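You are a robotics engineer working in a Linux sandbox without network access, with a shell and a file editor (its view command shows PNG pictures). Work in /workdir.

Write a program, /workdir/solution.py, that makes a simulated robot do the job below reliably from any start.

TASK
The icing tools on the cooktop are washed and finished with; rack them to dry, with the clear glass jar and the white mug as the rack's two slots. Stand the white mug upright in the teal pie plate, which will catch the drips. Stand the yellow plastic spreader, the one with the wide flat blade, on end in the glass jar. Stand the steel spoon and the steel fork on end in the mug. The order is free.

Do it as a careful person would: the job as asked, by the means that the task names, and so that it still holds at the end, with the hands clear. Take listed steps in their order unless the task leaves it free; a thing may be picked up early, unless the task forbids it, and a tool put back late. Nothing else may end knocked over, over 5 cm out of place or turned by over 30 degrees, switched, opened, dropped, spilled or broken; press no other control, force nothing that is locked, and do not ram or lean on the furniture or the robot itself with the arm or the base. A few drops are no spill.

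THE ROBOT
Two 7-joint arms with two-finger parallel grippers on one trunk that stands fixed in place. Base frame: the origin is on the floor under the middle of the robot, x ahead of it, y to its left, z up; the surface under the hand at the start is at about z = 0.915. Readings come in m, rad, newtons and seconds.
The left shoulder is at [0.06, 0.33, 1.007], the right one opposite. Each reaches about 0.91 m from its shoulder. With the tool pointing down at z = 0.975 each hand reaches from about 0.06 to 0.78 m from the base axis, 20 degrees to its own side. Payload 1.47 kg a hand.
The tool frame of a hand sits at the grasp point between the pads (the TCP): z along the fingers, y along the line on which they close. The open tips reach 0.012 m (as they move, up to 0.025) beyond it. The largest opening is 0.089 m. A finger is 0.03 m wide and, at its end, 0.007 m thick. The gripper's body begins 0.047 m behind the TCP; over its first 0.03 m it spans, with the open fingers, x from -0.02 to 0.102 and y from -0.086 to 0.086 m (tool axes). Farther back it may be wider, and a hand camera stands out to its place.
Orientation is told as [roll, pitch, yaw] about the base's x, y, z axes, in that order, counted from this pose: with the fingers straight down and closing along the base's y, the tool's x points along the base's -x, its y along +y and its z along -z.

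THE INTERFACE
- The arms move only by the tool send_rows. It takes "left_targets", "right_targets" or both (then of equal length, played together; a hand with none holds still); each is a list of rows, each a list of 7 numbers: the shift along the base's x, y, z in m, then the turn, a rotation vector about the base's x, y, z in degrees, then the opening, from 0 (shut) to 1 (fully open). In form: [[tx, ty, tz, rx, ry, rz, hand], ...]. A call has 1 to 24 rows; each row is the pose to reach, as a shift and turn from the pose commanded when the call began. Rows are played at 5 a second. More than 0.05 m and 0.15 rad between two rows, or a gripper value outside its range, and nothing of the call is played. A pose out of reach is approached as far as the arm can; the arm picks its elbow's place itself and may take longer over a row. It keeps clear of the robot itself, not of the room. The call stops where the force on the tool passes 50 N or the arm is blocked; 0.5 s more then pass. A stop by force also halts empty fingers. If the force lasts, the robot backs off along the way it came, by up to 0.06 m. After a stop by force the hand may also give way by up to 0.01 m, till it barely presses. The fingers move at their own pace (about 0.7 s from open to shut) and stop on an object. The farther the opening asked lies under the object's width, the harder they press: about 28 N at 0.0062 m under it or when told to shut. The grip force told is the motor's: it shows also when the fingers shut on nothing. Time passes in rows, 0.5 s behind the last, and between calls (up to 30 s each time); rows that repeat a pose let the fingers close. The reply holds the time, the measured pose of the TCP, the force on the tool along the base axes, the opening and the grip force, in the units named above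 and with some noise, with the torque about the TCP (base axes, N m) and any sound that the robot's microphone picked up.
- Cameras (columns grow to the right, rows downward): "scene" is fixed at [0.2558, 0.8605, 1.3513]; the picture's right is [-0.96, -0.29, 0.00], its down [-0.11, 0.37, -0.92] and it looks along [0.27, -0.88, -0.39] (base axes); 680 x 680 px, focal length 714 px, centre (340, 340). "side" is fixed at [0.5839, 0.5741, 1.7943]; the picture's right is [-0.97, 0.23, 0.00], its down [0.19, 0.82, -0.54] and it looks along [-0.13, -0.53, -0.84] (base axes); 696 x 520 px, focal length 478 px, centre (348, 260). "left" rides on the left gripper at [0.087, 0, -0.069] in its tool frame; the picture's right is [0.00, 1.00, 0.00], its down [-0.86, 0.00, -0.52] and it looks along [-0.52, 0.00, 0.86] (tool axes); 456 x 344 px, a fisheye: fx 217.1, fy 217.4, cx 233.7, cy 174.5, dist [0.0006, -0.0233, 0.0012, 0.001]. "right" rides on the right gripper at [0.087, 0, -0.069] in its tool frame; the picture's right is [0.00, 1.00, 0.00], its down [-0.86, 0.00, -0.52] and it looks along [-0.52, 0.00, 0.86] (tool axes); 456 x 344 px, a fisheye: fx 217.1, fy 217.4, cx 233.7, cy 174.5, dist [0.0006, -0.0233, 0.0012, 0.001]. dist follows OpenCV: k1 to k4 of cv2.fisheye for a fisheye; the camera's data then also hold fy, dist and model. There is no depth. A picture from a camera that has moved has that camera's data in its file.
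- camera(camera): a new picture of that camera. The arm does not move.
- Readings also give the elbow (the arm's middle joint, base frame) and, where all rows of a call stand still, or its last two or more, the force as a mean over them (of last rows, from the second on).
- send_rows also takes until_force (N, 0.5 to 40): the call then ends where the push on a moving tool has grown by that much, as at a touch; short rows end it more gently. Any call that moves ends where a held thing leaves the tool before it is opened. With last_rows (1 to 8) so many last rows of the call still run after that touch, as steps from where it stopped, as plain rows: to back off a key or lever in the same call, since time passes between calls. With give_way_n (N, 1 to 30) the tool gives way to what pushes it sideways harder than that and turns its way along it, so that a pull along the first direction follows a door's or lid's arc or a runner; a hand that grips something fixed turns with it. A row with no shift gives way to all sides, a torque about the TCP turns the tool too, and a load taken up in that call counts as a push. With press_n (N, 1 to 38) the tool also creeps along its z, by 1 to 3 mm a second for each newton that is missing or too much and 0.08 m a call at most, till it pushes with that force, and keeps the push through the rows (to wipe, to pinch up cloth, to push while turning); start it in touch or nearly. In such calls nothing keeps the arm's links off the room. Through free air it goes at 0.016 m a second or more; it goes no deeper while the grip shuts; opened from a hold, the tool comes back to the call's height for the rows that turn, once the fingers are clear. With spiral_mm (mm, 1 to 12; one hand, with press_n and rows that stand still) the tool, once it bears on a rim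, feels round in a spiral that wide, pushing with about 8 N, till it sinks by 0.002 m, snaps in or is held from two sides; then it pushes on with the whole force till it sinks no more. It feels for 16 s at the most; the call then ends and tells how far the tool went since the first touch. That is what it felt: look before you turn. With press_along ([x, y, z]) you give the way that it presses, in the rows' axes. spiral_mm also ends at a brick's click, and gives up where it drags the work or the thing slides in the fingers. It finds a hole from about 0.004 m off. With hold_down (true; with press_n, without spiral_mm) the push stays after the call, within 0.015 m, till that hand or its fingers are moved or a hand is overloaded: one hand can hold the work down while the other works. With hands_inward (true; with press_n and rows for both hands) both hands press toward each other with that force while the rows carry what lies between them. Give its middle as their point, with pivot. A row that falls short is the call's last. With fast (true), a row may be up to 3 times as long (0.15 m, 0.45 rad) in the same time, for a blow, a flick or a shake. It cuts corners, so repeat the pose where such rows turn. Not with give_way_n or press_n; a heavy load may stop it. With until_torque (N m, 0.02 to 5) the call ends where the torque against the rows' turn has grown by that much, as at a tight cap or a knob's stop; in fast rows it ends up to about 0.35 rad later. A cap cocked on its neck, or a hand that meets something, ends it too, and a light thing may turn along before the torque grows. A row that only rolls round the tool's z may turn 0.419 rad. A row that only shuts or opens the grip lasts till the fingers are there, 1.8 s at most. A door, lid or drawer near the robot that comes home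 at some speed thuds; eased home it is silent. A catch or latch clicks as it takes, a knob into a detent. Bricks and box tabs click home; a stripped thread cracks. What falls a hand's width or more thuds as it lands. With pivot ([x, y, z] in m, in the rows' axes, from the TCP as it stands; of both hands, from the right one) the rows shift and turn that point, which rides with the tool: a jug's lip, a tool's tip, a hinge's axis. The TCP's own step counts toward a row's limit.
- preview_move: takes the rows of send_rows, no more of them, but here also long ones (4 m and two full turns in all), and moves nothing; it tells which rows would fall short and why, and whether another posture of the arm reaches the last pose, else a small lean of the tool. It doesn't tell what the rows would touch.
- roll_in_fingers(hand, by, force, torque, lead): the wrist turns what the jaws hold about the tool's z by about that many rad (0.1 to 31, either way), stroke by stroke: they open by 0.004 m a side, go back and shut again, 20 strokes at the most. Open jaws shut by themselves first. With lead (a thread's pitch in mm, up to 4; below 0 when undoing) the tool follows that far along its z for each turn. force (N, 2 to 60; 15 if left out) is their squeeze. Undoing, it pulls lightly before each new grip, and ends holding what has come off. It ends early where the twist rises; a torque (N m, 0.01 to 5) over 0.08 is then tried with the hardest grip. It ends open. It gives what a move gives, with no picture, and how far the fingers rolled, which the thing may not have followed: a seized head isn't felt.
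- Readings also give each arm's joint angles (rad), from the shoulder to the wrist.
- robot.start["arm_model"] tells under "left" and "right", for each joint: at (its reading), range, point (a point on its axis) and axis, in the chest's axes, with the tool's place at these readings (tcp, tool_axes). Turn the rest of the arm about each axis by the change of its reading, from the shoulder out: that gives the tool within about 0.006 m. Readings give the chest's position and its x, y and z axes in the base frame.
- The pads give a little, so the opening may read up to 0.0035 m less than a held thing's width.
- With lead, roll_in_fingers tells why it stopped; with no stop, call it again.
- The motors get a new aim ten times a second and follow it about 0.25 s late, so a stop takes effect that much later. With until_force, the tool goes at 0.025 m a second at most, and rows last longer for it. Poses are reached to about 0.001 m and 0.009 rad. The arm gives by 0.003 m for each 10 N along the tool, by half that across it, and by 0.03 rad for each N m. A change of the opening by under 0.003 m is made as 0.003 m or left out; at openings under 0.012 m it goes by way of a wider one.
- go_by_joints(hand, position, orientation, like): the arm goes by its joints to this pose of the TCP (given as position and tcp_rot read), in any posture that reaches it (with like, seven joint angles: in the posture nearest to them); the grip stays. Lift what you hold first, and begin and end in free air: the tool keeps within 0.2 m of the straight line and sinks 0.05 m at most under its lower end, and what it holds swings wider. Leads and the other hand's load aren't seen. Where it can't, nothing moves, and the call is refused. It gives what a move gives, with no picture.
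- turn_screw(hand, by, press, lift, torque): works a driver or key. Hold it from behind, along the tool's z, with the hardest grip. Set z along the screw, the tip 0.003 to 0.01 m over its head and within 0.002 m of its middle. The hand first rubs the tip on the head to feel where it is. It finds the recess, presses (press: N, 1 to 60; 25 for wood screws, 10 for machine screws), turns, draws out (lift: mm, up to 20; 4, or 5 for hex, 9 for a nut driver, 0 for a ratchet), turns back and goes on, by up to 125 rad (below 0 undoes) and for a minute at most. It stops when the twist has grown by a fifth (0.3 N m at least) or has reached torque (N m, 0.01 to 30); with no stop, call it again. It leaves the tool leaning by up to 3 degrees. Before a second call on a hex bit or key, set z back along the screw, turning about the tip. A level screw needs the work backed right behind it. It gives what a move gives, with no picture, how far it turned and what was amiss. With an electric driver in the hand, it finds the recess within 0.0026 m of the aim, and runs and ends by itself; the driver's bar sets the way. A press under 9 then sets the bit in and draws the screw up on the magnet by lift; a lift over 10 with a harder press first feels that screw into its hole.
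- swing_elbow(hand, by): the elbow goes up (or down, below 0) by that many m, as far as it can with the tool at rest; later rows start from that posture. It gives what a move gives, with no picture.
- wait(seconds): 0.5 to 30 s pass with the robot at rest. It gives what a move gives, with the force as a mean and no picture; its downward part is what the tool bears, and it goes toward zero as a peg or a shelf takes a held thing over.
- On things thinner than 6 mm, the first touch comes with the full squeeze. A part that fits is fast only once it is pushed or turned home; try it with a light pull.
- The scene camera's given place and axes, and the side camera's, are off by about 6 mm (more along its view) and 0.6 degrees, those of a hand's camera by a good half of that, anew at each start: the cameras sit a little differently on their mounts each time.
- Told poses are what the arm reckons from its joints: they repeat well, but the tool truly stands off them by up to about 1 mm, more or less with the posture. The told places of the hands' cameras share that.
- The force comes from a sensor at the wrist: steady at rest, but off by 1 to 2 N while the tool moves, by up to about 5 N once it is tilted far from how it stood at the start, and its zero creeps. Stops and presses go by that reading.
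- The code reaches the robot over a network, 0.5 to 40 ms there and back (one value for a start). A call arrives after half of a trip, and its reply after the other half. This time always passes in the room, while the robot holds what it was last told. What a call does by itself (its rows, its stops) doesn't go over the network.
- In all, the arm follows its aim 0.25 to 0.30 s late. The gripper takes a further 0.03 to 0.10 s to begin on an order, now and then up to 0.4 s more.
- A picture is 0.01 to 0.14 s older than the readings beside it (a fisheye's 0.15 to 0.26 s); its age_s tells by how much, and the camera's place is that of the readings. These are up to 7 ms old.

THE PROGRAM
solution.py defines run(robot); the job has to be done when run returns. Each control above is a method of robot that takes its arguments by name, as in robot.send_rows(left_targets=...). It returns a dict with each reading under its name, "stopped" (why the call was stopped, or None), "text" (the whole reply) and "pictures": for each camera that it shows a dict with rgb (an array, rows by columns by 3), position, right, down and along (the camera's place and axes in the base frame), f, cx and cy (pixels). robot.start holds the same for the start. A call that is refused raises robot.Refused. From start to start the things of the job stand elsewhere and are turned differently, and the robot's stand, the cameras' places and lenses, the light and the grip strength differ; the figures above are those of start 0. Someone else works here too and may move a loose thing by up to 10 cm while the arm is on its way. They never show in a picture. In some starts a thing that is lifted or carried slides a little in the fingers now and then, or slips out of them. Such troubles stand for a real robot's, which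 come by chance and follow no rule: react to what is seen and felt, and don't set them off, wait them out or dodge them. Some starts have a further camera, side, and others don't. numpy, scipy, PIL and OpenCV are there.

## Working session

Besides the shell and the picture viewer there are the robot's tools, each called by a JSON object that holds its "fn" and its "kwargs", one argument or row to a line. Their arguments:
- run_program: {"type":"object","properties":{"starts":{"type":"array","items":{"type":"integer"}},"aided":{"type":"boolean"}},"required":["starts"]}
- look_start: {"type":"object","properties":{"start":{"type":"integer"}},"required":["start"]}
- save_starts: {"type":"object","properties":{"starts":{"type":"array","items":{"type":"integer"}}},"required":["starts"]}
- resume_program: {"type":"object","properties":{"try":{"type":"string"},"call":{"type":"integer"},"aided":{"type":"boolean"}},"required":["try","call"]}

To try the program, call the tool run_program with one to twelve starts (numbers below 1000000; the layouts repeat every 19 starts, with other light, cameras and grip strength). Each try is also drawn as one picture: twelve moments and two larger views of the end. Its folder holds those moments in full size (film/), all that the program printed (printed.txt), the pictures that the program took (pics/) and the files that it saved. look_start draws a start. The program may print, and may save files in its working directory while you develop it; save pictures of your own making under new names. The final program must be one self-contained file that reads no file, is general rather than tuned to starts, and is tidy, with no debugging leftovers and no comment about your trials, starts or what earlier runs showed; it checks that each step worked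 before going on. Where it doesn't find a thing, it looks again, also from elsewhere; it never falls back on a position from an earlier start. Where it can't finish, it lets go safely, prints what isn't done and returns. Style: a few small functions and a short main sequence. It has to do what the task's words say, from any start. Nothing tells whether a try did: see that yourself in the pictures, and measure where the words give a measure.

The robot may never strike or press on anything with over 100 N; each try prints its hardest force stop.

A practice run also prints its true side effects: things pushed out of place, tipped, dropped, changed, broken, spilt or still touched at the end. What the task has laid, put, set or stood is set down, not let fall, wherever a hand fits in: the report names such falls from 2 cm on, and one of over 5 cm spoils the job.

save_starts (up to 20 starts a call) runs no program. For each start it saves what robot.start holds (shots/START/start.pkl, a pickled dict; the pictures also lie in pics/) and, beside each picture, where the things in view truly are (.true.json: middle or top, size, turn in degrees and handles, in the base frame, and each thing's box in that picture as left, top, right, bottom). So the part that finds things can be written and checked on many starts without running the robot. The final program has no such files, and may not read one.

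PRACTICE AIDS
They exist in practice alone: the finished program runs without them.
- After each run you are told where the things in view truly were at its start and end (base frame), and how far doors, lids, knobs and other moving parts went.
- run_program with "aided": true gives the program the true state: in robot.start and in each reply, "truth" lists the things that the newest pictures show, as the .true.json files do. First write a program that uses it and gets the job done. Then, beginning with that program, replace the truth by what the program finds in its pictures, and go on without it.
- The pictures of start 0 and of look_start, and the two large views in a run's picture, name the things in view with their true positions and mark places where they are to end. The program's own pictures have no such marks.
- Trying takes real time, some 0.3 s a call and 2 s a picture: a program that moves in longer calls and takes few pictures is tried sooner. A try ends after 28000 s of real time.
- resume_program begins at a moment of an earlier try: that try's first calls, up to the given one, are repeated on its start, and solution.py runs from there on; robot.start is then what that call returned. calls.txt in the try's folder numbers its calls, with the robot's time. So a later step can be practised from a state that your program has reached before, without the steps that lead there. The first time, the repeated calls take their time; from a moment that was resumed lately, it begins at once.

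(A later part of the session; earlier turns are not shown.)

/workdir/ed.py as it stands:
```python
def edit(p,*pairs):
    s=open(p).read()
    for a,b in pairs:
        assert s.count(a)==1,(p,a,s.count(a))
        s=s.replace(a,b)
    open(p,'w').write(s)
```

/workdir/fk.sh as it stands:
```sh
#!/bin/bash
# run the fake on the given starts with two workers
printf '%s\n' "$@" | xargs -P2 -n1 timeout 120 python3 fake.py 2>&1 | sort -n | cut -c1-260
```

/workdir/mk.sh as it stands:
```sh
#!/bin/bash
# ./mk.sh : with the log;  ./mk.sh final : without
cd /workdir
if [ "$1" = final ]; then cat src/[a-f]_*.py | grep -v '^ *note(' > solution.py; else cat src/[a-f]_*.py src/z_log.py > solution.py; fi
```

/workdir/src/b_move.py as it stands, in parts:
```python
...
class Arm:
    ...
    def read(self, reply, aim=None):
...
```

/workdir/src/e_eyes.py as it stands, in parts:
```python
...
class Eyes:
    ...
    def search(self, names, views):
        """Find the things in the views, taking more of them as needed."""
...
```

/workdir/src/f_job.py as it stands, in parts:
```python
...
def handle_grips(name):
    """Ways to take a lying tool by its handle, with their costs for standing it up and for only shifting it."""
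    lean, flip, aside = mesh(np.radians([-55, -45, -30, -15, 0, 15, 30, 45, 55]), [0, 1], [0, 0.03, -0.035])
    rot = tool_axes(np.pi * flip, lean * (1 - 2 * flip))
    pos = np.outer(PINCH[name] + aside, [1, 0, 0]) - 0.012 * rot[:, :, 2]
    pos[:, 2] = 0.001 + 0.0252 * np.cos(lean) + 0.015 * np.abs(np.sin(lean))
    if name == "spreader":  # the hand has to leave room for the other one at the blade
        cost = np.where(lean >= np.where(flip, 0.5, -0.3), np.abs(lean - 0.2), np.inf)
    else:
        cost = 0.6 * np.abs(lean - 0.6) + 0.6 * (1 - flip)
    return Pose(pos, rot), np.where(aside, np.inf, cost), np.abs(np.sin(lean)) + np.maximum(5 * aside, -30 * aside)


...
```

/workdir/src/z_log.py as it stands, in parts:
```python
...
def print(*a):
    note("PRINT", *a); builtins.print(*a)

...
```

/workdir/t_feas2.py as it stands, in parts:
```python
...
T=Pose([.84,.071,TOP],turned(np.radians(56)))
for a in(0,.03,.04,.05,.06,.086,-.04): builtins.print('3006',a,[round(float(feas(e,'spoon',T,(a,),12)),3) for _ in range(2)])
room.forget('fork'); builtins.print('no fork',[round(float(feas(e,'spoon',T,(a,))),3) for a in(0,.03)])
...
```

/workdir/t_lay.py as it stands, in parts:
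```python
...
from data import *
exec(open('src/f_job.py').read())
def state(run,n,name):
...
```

{"fn": "run_program", "kwargs": {
  "starts": [3006,3020,3027,3034],
  "aided": true
}}

```text
start 3006: the program ran to its end; ended at 275 s after 174 calls; force stops 0; side effects: none; picture: runs/020_start3006/film.png
truly, at the start (base frame, m): mug middle [0.551, -0.305, 0.962], turned -178.0 degrees; pie plate middle [0.56, 0.005, 0.93], turned -90.0 degrees; plastic spreader middle [0.608, 0.227, 0.923], turned 173.0 degrees; cream jar top [0.581, -0.151, 0.919], turned 168.0 degrees; spoon middle [0.836, 0.139, 0.924], turned 52.0 degrees; mug range top [0.569, -0.304, 0.922], turned -178.0 degrees; fork middle [0.558, 0.314, 0.926], turned -178.0 degrees; glass jar middle [0.581, -0.151, 0.982], turned 168.0 degrees; silver mixer whisk middle [0.765, -0.15, 1.076], turned to -0.0 degrees (shut 0.0, open 360.0)
truly, at the end (base frame, m): mug middle [0.563, -0.013, 0.966], turned -83.0 degrees; pie plate middle [0.56, 0.005, 0.93], turned -90.0 degrees; plastic spreader middle [0.581, -0.152, 1.009], turned 162.0 degrees; cream jar top [0.58, -0.153, 0.919], turned 171.0 degrees; spoon middle [0.58, -0.007, 1.017], turned 157.0 degrees; mug range top [0.561, 0.005, 0.926], turned -83.0 degrees; fork middle [0.581, -0.013, 1.008], turned 138.0 degrees; glass jar middle [0.58, -0.153, 0.982], turned 171.0 degrees; silver mixer whisk middle [0.765, -0.15, 1.076], turned to -0.0 degrees (shut 0.0, open 360.0); mixing bowl middle [0.765, -0.15, 1.026], turned -90.0 degrees; silver mixer head middle [0.83, -0.15, 1.258], turned to -0.0 degrees (shut 0.0, open 50.0)
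truly, parts that move: silver mixer whisk turns from 0 (shut) to 360 (open) degrees: -0 at the start, -0 to -0 on the way, -0 at the end; silver mixer head turns from 0 (shut) to 50 (open) degrees: -0 at the start, -0 to -0 on the way, -0 at the end; silver mixer speed dial turns from 0 (shut) to 120 (open) degrees: 0 at the start, 0 to 0 on the way, 0 at the end; front left burner knob turns from 0 (shut) to 270 (open) degrees: 0 at the start, 0 to 0 on the way, 0 at the end; back left burner knob turns from 0 (shut) to 270 (open) degrees: 0 at the start, 0 to 0 on the way, 0 at the end; front right burner knob turns from 0 (shut) to 270 (open) degrees: 0 at the start, 0 to 0 on the way, 0 at the end; back right burner knob turns from 0 (shut) to 270 (open) degrees: 0 at the start, 0 to 0 on the way, 0 at the end; oven dial turns from 0 (shut) to 280 (open) degrees: 0 at the start, 0 to 0 on the way, 0 at the end
With the spoon: the fingers missed the spoon.

start 3020: the program ran to its end; ended at 285 s after 184 calls; force stops 0; side effects: none; picture: runs/020_start3020/film.png
truly, at the start (base frame, m): mug middle [0.498, -0.393, 0.962], turned -46.0 degrees; pie plate middle [0.51, -0.045, 0.93], turned -90.0 degrees; plastic spreader middle [0.762, -0.009, 0.923], turned 163.0 degrees; cream jar top [0.487, -0.2, 0.919], turned 48.0 degrees; spoon middle [0.759, 0.193, 0.924], turned -74.0 degrees; mug range top [0.486, -0.38, 0.922], turned -46.0 degrees; fork middle [0.527, 0.285, 0.926], turned -11.0 degrees; glass jar middle [0.487, -0.2, 0.982], turned 48.0 degrees; silver mixer whisk middle [0.715, -0.2, 1.076], turned to -0.0 degrees (shut 0.0, open 360.0); mixing bowl middle [0.715, -0.2, 1.026], turned -90.0 degrees; silver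 mixer head middle [0.78, -0.2, 1.258], turned to -0.0 degrees (shut 0.0, open 50.0)
truly, at the end (base frame, m): mug middle [0.529, -0.033, 0.966], turned 37.0 degrees; pie plate middle [0.51, -0.045, 0.93], turned -90.0 degrees; plastic spreader middle [0.488, -0.199, 1.009], turned -87.0 degrees; cream jar top [0.487, -0.2, 0.919], turned 48.0 degrees; spoon middle [0.542, -0.035, 1.009], turned 163.0 degrees; mug range top [0.514, -0.044, 0.926], turned 37.0 degrees; fork middle [0.539, -0.055, 1.007], turned 159.0 degrees; glass jar middle [0.487, -0.2, 0.982], turned 48.0 degrees; silver mixer whisk middle [0.715, -0.2, 1.076], turned to -0.0 degrees (shut 0.0, open 360.0); mixing bowl middle [0.715, -0.2, 1.026], turned -90.0 degrees; silver mixer head middle [0.78, -0.2, 1.258], turned to -0.0 degrees (shut 0.0, open 50.0); silver mixer speed dial middle [0.82, -0.125, 1.26], turned to 0.0 degrees (shut 0.0, open 120.0)
truly, parts that move: silver mixer whisk turns from 0 (shut) to 360 (open) degrees: -0 at the start, -0 to -0 on the way, -0 at the end; silver mixer head turns from 0 (shut) to 50 (open) degrees: -0 at the start, -0 to -0 on the way, -0 at the end; silver mixer speed dial turns from 0 (shut) to 120 (open) degrees: 0 at the start, 0 to 0 on the way, 0 at the end; front left burner knob turns from 0 (shut) to 270 (open) degrees: 0 at the start, 0 to 0 on the way, 0 at the end; back left burner knob turns from 0 (shut) to 270 (open) degrees: 0 at the start, 0 to 0 on the way, 0 at the end; back right burner knob turns from 0 (shut) to 270 (open) degrees: 0 at the start, 0 to 0 on the way, 0 at the end; front right burner knob turns from 0 (shut) to 270 (open) degrees: 0 at the start, 0 to 0 on the way, 0 at the end; oven dial turns from 0 (shut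) to 280 (open) degrees: 0 at the start, 0 to 0 on the way, 0 at the end
With the spoon: the fingers missed the spoon.

start 3027: the program ran to its end; ended at 315 s after 202 calls; force stops 0; side effects: none; picture: runs/020_start3027/film.png
truly, at the start (base frame, m): mug middle [0.65, -0.302, 0.962], turned 13.0 degrees; pie plate middle [0.51, 0.055, 0.93], turned -90.0 degrees; plastic spreader middle [0.63, 0.241, 0.923], turned 179.0 degrees; cream jar top [0.551, -0.142, 0.919], turned 79.0 degrees; spoon middle [0.82, 0.143, 0.924], turned 139.0 degrees; mug range top [0.633, -0.306, 0.922], turned 13.0 degrees; fork middle [0.48, 0.328, 0.926], turned 168.0 degrees; glass jar middle [0.551, -0.142, 0.982], turned 79.0 degrees; silver mixer whisk middle [0.715, -0.1, 1.076], turned to -0.0 degrees (shut 0.0, open 360.0); mixing bowl middle [0.715, -0.1, 1.026], turned -90.0 degrees; silver mixer head middle [0.78, -0.1, 1.258], turned to -0.0 degrees (shut 0.0, open 50.0)
truly, at the end (base frame, m): mug middle [0.531, 0.061, 0.966], turned 26.0 degrees; pie plate middle [0.51, 0.055, 0.93], turned -90.0 degrees; plastic spreader middle [0.552, -0.143, 1.009], turned -6.0 degrees; cream jar top [0.552, -0.144, 0.919], turned 80.0 degrees; spoon middle [0.535, 0.033, 1.004], turned 130.0 degrees; mug range top [0.515, 0.053, 0.926], turned 26.0 degrees; fork middle [0.528, 0.03, 1.007], turned 119.0 degrees; glass jar middle [0.552, -0.144, 0.982], turned 80.0 degrees; silver mixer whisk middle [0.715, -0.1, 1.076], turned to -0.0 degrees (shut 0.0, open 360.0); mixing bowl middle [0.715, -0.1, 1.026], turned -90.0 degrees; silver mixer head middle [0.78, -0.1, 1.258], turned to -0.0 degrees (shut 0.0, open 50.0); silver mixer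 speed dial middle [0.82, -0.025, 1.26], turned to 0.0 degrees (shut 0.0, open 120.0)
truly, parts that move: silver mixer whisk turns from 0 (shut) to 360 (open) degrees: -0 at the start, -0 to -0 on the way, -0 at the end; silver mixer head turns from 0 (shut) to 50 (open) degrees: -0 at the start, -0 to -0 on the way, -0 at the end; silver mixer speed dial turns from 0 (shut) to 120 (open) degrees: 0 at the start, 0 to 0 on the way, 0 at the end; front left burner knob turns from 0 (shut) to 270 (open) degrees: 0 at the start, 0 to 0 on the way, 0 at the end; back left burner knob turns from 0 (shut) to 270 (open) degrees: 0 at the start, 0 to 0 on the way, 0 at the end; back right burner knob turns from 0 (shut) to 270 (open) degrees: 0 at the start, 0 to 0 on the way, 0 at the end; front right burner knob turns from 0 (shut) to 270 (open) degrees: 0 at the start, 0 to 0 on the way, 0 at the end; oven dial turns from 0 (shut) to 280 (open) degrees: 0 at the start, 0 to 0 on the way, 0 at the end
With the mug: the mug is not between the fingers.

start 3034: the program ran to its end; ended at 312 s after 201 calls; force stops 0; side effects: none; picture: runs/020_start3034/film.png
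truly, at the start (base frame, m): mug middle [0.552, -0.332, 0.962], turned -177.0 degrees; pie plate middle [0.46, 0.005, 0.93], turned -90.0 degrees; plastic spreader middle [0.55, 0.191, 0.923], turned -5.0 degrees; cream jar top [0.499, -0.165, 0.919], turned 106.0 degrees; spoon middle [0.819, 0.107, 0.924], turned -115.0 degrees; mug range top [0.57, -0.331, 0.922], turned -177.0 degrees; fork middle [0.481, 0.304, 0.926], turned 170.0 degrees; glass jar middle [0.499, -0.165, 0.982], turned 106.0 degrees; silver mixer whisk middle [0.665, -0.15, 1.076], turned to -0.0 degrees (shut 0.0, open 360.0); mixing bowl middle [0.665, -0.15, 1.026], turned -90.0 degrees; silver mixer head middle [0.73, -0.15, 1.258], turned to -0.0 degrees (shut 0.0, open 50.0); silver mixer speed dial middle [0.77, -0.075, 1.26], turned to 0.0 degrees (shut 0.0, open 120.0)
truly, at the end (base frame, m): mug middle [0.447, -0.007, 0.966], turned -134.0 degrees; pie plate middle [0.46, 0.005, 0.93], turned -90.0 degrees; plastic spreader middle [0.503, -0.169, 1.009], turned 65.0 degrees; cream jar top [0.499, -0.165, 0.919], turned 106.0 degrees; spoon middle [0.456, -0.015, 1.009], turned 61.0 degrees; mug range top [0.459, 0.006, 0.926], turned -134.0 degrees; fork middle [0.453, -0.021, 1.008], turned 81.0 degrees; glass jar middle [0.499, -0.165, 0.982], turned 106.0 degrees; silver mixer whisk middle [0.665, -0.15, 1.076], turned to -0.0 degrees (shut 0.0, open 360.0); mixing bowl middle [0.665, -0.15, 1.026], turned -90.0 degrees; silver mixer head middle [0.73, -0.15, 1.258], turned to -0.0 degrees (shut 0.0, open 50.0); silver mixer speed dial middle [0.77, -0.075, 1.26], turned to 0.0 degrees (shut 0.0, open 120.0)
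truly, parts that move: silver mixer whisk turns from 0 (shut) to 360 (open) degrees: -0 at the start, -0 to -0 on the way, -0 at the end; silver mixer head turns from 0 (shut) to 50 (open) degrees: -0 at the start, -0 to -0 on the way, -0 at the end; silver mixer speed dial turns from 0 (shut) to 120 (open) degrees: 0 at the start, 0 to 0 on the way, 0 at the end; front left burner knob turns from 0 (shut) to 270 (open) degrees: 0 at the start, 0 to 0 on the way, 0 at the end; back left burner knob turns from 0 (shut) to 270 (open) degrees: 0 at the start, 0 to 0 on the way, 0 at the end; oven dial turns from 0 (shut) to 280 (open) degrees: 0 at the start, 0 to 0 on the way, 0 at the end; back right burner knob turns from 0 (shut) to 270 (open) degrees: 0 at the start, 0 to 0 on the way, 0 at the end; front right burner knob turns from 0 (shut) to 270 (open) degrees: 0 at the start, 0 to 0 on the way, 0 at the end
With the spreader: the spreader slipped out.
With the spoon: the fingers missed the spoon.
```

```bash
cd /workdir && for r in 3006 3020 3027 3034; do echo == $r; awk '/FORCED/{c=16; print; next} c>0 && (/ line /||/inhand/||/MOVED/||/PRINT/||/lower/){print; c--}' runs/020_start$r/log.txt | grep -E "FORCED|MOVED|PRINT|lower|inhand|gap 0.0[0-2]" | awk '!/inhand/ || NR%2==0' | sed -E 's/F \[[^]]*\]//; s/stopped in row [0-9]+ \([a-z]+ hand\): //; s/; the commanded.*//' | cut -c1-130; done
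```

```text
== 3006
FORCED spreader
  47 [83.4] line l [0.681 0.216 0.945]  gap 0.0259   
  48 [84.4] line l [0.681 0.217 0.965]  gap 0.0259   
      inhand spreader off(tool) mm [0 0 0] tilt 0 yaw 172.0 z [0.935, 0.952]
  49 [85.8] line l [0.651 0.22  1.027]  gap 0.0259   
      inhand spreader off(tool) mm [0 0 0] tilt 0 yaw 172.0 z [0.997, 1.013]
  51 [90.9] line l [0.685 0.135 0.948]  gap 0.0259  TOUCH
lower spreader True 0.003
      MOVED plastic spreader [0.615, 0.161, 0.926] -> [0.616, 0.161, 0.923] yaw 160.0 160.0 tilt 0 [0.915, 0.931]
FORCED fork
  103 [173.9] line l [0.615 0.316 0.941]  gap 0.0111   
  104 [174.8] line l [0.615 0.315 0.961]  gap 0.0111   
  105 [176.2] line l [0.616 0.315 1.031]  gap 0.0111   
      inhand fork off(tool) mm [-1  0  0] tilt 0 yaw 20.0 z [0.975, 0.997]
  107 [183.3] line l [0.562 0.18  0.941]  gap 0.0111  TOUCH
      inhand fork off(tool) mm [0 0 0] tilt 0 yaw 20.0 z [0.915, 0.937]
lower fork True -0.000
FORCED spoon
      MOVED spoon [0.836, 0.139, 0.924] -> [0.839, 0.137, 0.924] yaw 52.0 49.0 tilt 0 [0.915, 0.933]
PRINT With the spoon: the fingers missed the spoon.
      MOVED spoon [0.839, 0.137, 0.924] -> [0.841, 0.13, 0.924] yaw 49.0 53.0 tilt 4 [0.914, 0.934]
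  155 [252.4] line l [0.822 0.107 0.944]  gap 0.0027   
      MOVED spoon [0.841, 0.13, 0.924] -> [0.841, 0.128, 0.93] yaw 53.0 48.0 tilt 91 [0.903, 0.957]
  156 [253.5] line l [0.822 0.108 0.964]  gap 0.0027   
== 3020
FORCED spreader
  49 [91.3] line l [ 0.828 -0.03   0.944]  gap 0.0261   
  50 [92.3] line l [ 0.828 -0.029  0.964]  gap 0.0261   
      inhand spreader off(tool) mm [ 2 -1  2] tilt 0 yaw 163.0 z [0.935, 0.951]
  51 [93.8] line l [ 0.787 -0.017  1.017]  gap 0.0261   
      inhand spreader off(tool) mm [ 1 -1  2] tilt 0 yaw 163.0 z [0.987, 1.003]
      inhand spreader off(tool) mm [1 0 1] tilt 0 yaw 20.0 z [0.975, 0.992]
  54 [102.6] line l [0.498 0.126 0.944]  gap 0.0261  TOUCH
      inhand spreader off(tool) mm [1 0 1] tilt 0 yaw 20.0 z [0.915, 0.931]
lower spreader True 0.000
FORCED fork
  107 [187.2] line l [0.468 0.296 0.942]  gap 0.0109   
  108 [188.2] line l [0.468 0.296 0.961]  gap 0.0109   
  109 [189.5] line l [0.468 0.296 1.031]  gap 0.0109   
      inhand fork off(tool) mm [3 0 0] tilt 0 yaw -40.0 z [0.975, 0.997]
  111 [194.3] line l [0.521 0.228 0.941]  gap 0.0113  TOUCH
      inhand fork off(tool) mm [3 0 0] tilt 0 yaw -40.0 z [0.915, 0.937]
lower fork True -0.000
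FORCED spoon
      MOVED spoon [0.759, 0.193, 0.924] -> [0.764, 0.193, 0.924] yaw -74.0 -67.0 tilt 3 [0.914, 0.934]
PRINT With the spoon: the fingers missed the spoon.
      MOVED spoon [0.764, 0.193, 0.924] -> [0.773, 0.202, 0.924] yaw -67.0 -69.0 tilt 1 [0.915, 0.933]
  166 [266.4] line l [0.76  0.227 0.95 ]  gap 0.0027   
      MOVED spoon [0.773, 0.202, 0.924] -> [0.779, 0.207, 0.929] yaw -69.0 -48.0 tilt 88 [0.901, 0.958]
== 3027
FORCED spreader
  64 [111.1] line l [0.703 0.238 0.945]  gap 0.026   
  65 [112.0] line l [0.703 0.238 0.965]  gap 0.026   
      inhand spreader off(tool) mm [1 0 1] tilt 0 yaw 179.0 z [0.935, 0.951]
  66 [113.3] line l [0.672 0.239 1.027]  gap 0.026   
      inhand spreader off(tool) mm [1 0 1] tilt 0 yaw 179.0 z [0.997, 1.013]
      inhand spreader off(tool) mm [1 0 0] tilt 0 yaw 20.0 z [0.975, 0.991]
  69 [122.0] line l [0.534 0.226 0.945]  gap 0.026  TOUCH
      inhand spreader off(tool) mm [1 0 1] tilt 0 yaw 20.0 z [0.915, 0.932]
lower spreader True 0.000
FORCED fork
  123 [199.3] line l [0.535 0.316 0.941]  gap 0.0112   
  124 [200.3] line l [0.535 0.316 0.962]  gap 0.0112   
  125 [201.6] line l [0.535 0.316 1.031]  gap 0.0112   
      inhand fork off(tool) mm [1 0 0] tilt 0 yaw 20.0 z [0.975, 0.997]
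  127 [209.4] line l [0.51  0.232 0.941]  gap 0.0112  TOUCH
      inhand fork off(tool) mm [1 0 0] tilt 0 yaw 20.0 z [0.915, 0.937]
lower fork True -0.000
FORCED spoon
  164 [258.2] line l [0.855 0.112 0.945]  gap 0.0112   
  165 [259.2] line l [0.856 0.112 0.964]  gap 0.0112   
  166 [260.5] line l [0.824 0.14  1.016]  gap 0.0112   
      inhand spoon off(tool) mm [ 0 -1  1] tilt 19 yaw 64.0 z [0.965, 1.045]
  169 [268.3] line l [0.519 0.274 0.945]  gap 0.0112  TOUCH
lower spoon True 0.000
== 3034
FORCED spreader
  48 [86.2] line l [0.459 0.197 0.944]  gap 0.026   
  49 [87.2] line l [0.459 0.197 0.964]  gap 0.026   
      inhand spreader off(tool) mm [ 3 -1  2] tilt 0 yaw -4.0 z [0.935, 0.951]
  50 [88.5] line l [0.416 0.2   1.017]  gap 0.026   
      inhand spreader off(tool) mm [ 3 -1  2] tilt 0 yaw -4.0 z [0.988, 1.004]
  52 [93.0] line l [0.426 0.202 0.944]  gap 0.026  TOUCH
lower spreader True 0.000
FORCED fork
  120 [200.2] line l [0.537 0.293 0.941]  gap 0.0112   
  121 [201.1] line l [0.537 0.294 0.961]  gap 0.0112   
      inhand fork off(tool) mm [0 0 0] tilt 0 yaw 170.0 z [0.935, 0.957]
  122 [202.5] line l [0.537 0.294 1.031]  gap 0.0112   
      inhand fork off(tool) mm [0 1 0] tilt 0 yaw 170.0 z [1.005, 1.027]
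  124 [209.7] line l [0.621 0.182 0.941]  gap 0.0112  TOUCH
lower fork True -0.000
FORCED spoon
      MOVED spoon [0.819, 0.107, 0.924] -> [0.814, 0.11, 0.924] yaw -115.0 -116.0 tilt 0 [0.915, 0.933]
PRINT With the spoon: the fingers missed the spoon.
      MOVED spoon [0.814, 0.11, 0.924] -> [0.808, 0.119, 0.924] yaw -116.0 -113.0 tilt 0 [0.915, 0.933]
  179 [283.4] line l [0.81 0.15 0.95]  gap 0.0028   
      MOVED spoon [0.807, 0.119, 0.924] -> [0.82, 0.117, 0.929] yaw -111.0 -74.0 tilt 88 [0.901, 0.958]
  180 [284.6] line l [0.808 0.151 0.964]  gap 0.0028   
```

```bash
cd /workdir && for r in 3006 3020 3034; do grep -B4 "missed the spoon" runs/020_start$r/log.txt | cut -c1-150; done; echo; grep -h -A1 "pic .* confirm spoon" runs/01[456]*/log.txt | grep -c . ; python3 - <<'E'
import glob,re,collections
for name in('spoon','fork','mug'):
    g=[]
    for f in glob.glob('/workdir/runs/01[3456]*/log.txt'):
        L=open(f).read().split('\n')
        for i,l in enumerate(L):
            if l.startswith('follow '+name):
                for m in L[i+1:i+4]:
                    k=re.search(r' line .*gap (\S+)',m)
                    if k:
                        if float(k.group(1))<.02: g.append(round(float(k.group(1))*1000))
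                        break
    print(name,sorted(collections.Counter(g).items()))
E
```

```text
  144 pic left confirm spoon
follow spoon 0.33 [0. 0. 0.]
  145 [238.9] line l [0.796 0.091 0.947] F [0.7, -0.1, 2.4] gap 0.0   
      MOVED spoon [0.836, 0.139, 0.924] -> [0.839, 0.137, 0.924] yaw 52.0 49.0 tilt 0 [0.915, 0.933]
PRINT With the spoon: the fingers missed the spoon.
  145 pic left confirm spoon
follow spoon 0.39 [-0.001 -0.001  0.   ]
  146 [239.8] line l [0.74  0.251 0.945] F [0.1, 0.1, 2.2] gap 0.0   
      MOVED spoon [0.759, 0.193, 0.924] -> [0.764, 0.193, 0.924] yaw -74.0 -67.0 tilt 3 [0.914, 0.934]
PRINT With the spoon: the fingers missed the spoon.
  161 pic left confirm spoon
follow spoon 0.21 [-0.001 -0.001  0.   ]
  162 [259.1] line l [0.835 0.152 0.948] F [-0.8, -0.7, 3.7] gap 0.0   
      MOVED spoon [0.819, 0.107, 0.924] -> [0.814, 0.11, 0.924] yaw -115.0 -116.0 tilt 0 [0.915, 0.933]
PRINT With the spoon: the fingers missed the spoon.

290
spoon [(3, 29), (5, 1), (7, 1), (8, 2), (9, 4), (10, 23)]
fork [(8, 1), (9, 50)]
mug [(3, 22), (8, 54), (9, 49), (10, 21)]
```

```bash
cd /workdir && sed -e '/^for st,n,xy/,$d' -e 's/for a in(0,.03,.04,.05,.06,.086,-.04)/for a in(-.015,-.02,-.025,-.03,-.035)/' t_feas2.py > t_feas3.py && timeout 300 python3 t_feas3.py; grep -h "^hover" runs/020_start3027/log.txt | tail -8
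```

```text
3006 -0.015 [-0.022, -0.022]
3006 -0.02 [-0.019, -0.019]
3006 -0.025 [-0.017, -0.016]
3006 -0.03 [0.018, 0.018]
3006 -0.035 [0.02, 0.02]
no fork [0.002, 0.027]
hover left clear 0.045 cost 0.00 total 0.32 [ 0.15 -0.3   0.24  2.08  0.75  0.75  2.16] 2
hover left clear 0.015 cost -1.23 total -0.10 [-0.03  0.72  0.32  1.22  0.36  0.58 -0.82] 1
hover left clear 0.033 cost 1.07 total 1.63 [-0.04  0.63  0.02  1.11  0.26  2.14 -2.75] 2
hover left clear 0.050 cost -5.00 total -4.17 [-0.01  0.08  0.28  1.54 -0.16  1.29  2.2 ] 1
hover left clear 0.040 cost -4.62 total -4.44 [-0.18  0.2  -0.07  1.38  0.31  1.41  2.37] 1
hover left clear 0.051 cost 0.05 total 0.61 [ 0.08 -0.39  0.14  2.42 -0.35  0.69  0.8 ] 1
hover left clear 0.052 cost 0.00 total 0.34 [ 0.18 -0.3   0.22  2.08  0.76  0.74  2.16] 2
hover left clear 0.141 cost -5.00 total -4.47 [ 0.05 -0.49 -0.26  1.96  0.62  1.56 -1.12] 1
```

```bash
cd /workdir && python3 - <<'E'
from ed import edit
edit('src/f_job.py',('[0, 0.03, -0.035]','[0, 0.03, -0.03]'),('np.maximum(5 * aside, -30 * aside)','np.maximum(5 * aside, -35 * aside)'))
E
./fk.sh 0 18 4:3 9:1; ./mk.sh final && python3 - <<'E'
import ast
s=open('/workdir/solution.py').read(); ast.parse(s); print(len(s.split('\n')), max(map(len,s.split('\n'))))
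E
grep -nE "note\(|Spy|truth|open\(|FORCED" solution.py; diff old/solution_017.py solution.py
```

```text
0 None  sim 205 cpu 13 lifts 5 minclear 0.005 high 1.17 1.19 1.15 1.16 []
4 3 spoon sim 199 cpu 14 lifts 5 minclear 0.004 high 1.18 1.21 1.15 1.18 []
9 1 spoon sim 238 cpu 12 lifts 6 minclear 0.015 high 1.16 1.21 1.15 1.13 []
18 None  sim 236 cpu 13 lifts 6 minclear 0.015 high 1.18 1.19 1.17 1.13 []
1344 120
1012c1012
< GAPS = {"mug": (.004, .012), "spreader": (.022, .03), "spoon": (EMPTY_GAP, .013), "fork": (EMPTY_GAP, .013)}
---
> GAPS = {"mug": (.004, .017), "spreader": (.022, .03), "spoon": (EMPTY_GAP, .013), "fork": (EMPTY_GAP, .013)}
1031,1032c1031,1032
<     """Ways to take a lying tool by its handle, and their costs: endless for those that only serve to shift it."""
<     lean, flip, aside = mesh(np.radians([-55, -45, -30, -15, 0, 15, 30, 45, 55]), [0, 1], [0, 0.03])
---
>     """Ways to take a lying tool by its handle, with their costs for standing it up and for only shifting it."""
>     lean, flip, aside = mesh(np.radians([-55, -45, -30, -15, 0, 15, 30, 45, 55]), [0, 1], [0, 0.03, -0.03])
1040c1040
<     return Pose(pos, rot), np.where(aside, np.inf, cost)
---
>     return Pose(pos, rot), np.where(aside, np.inf, cost), np.abs(np.sin(lean)) + np.maximum(5 * aside, -35 * aside)
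1140c1140
<         grips, cost = handle_grips(name)
---
>         grips, cost, makeshift = handle_grips(name)
1143,1144c1143,1144
<         good, makeshift = cost < 3, 3 + np.hypot(*grips.rot[:, :2, 2].T) + 5 * grips.pos[:, 0]
<         if good[pick(arm, eyes, name, grips, np.where(good, cost, makeshift))]:
---
>         good = cost < 3
>         if good[pick(arm, eyes, name, grips, np.where(good, cost, 3 + makeshift))]:
```

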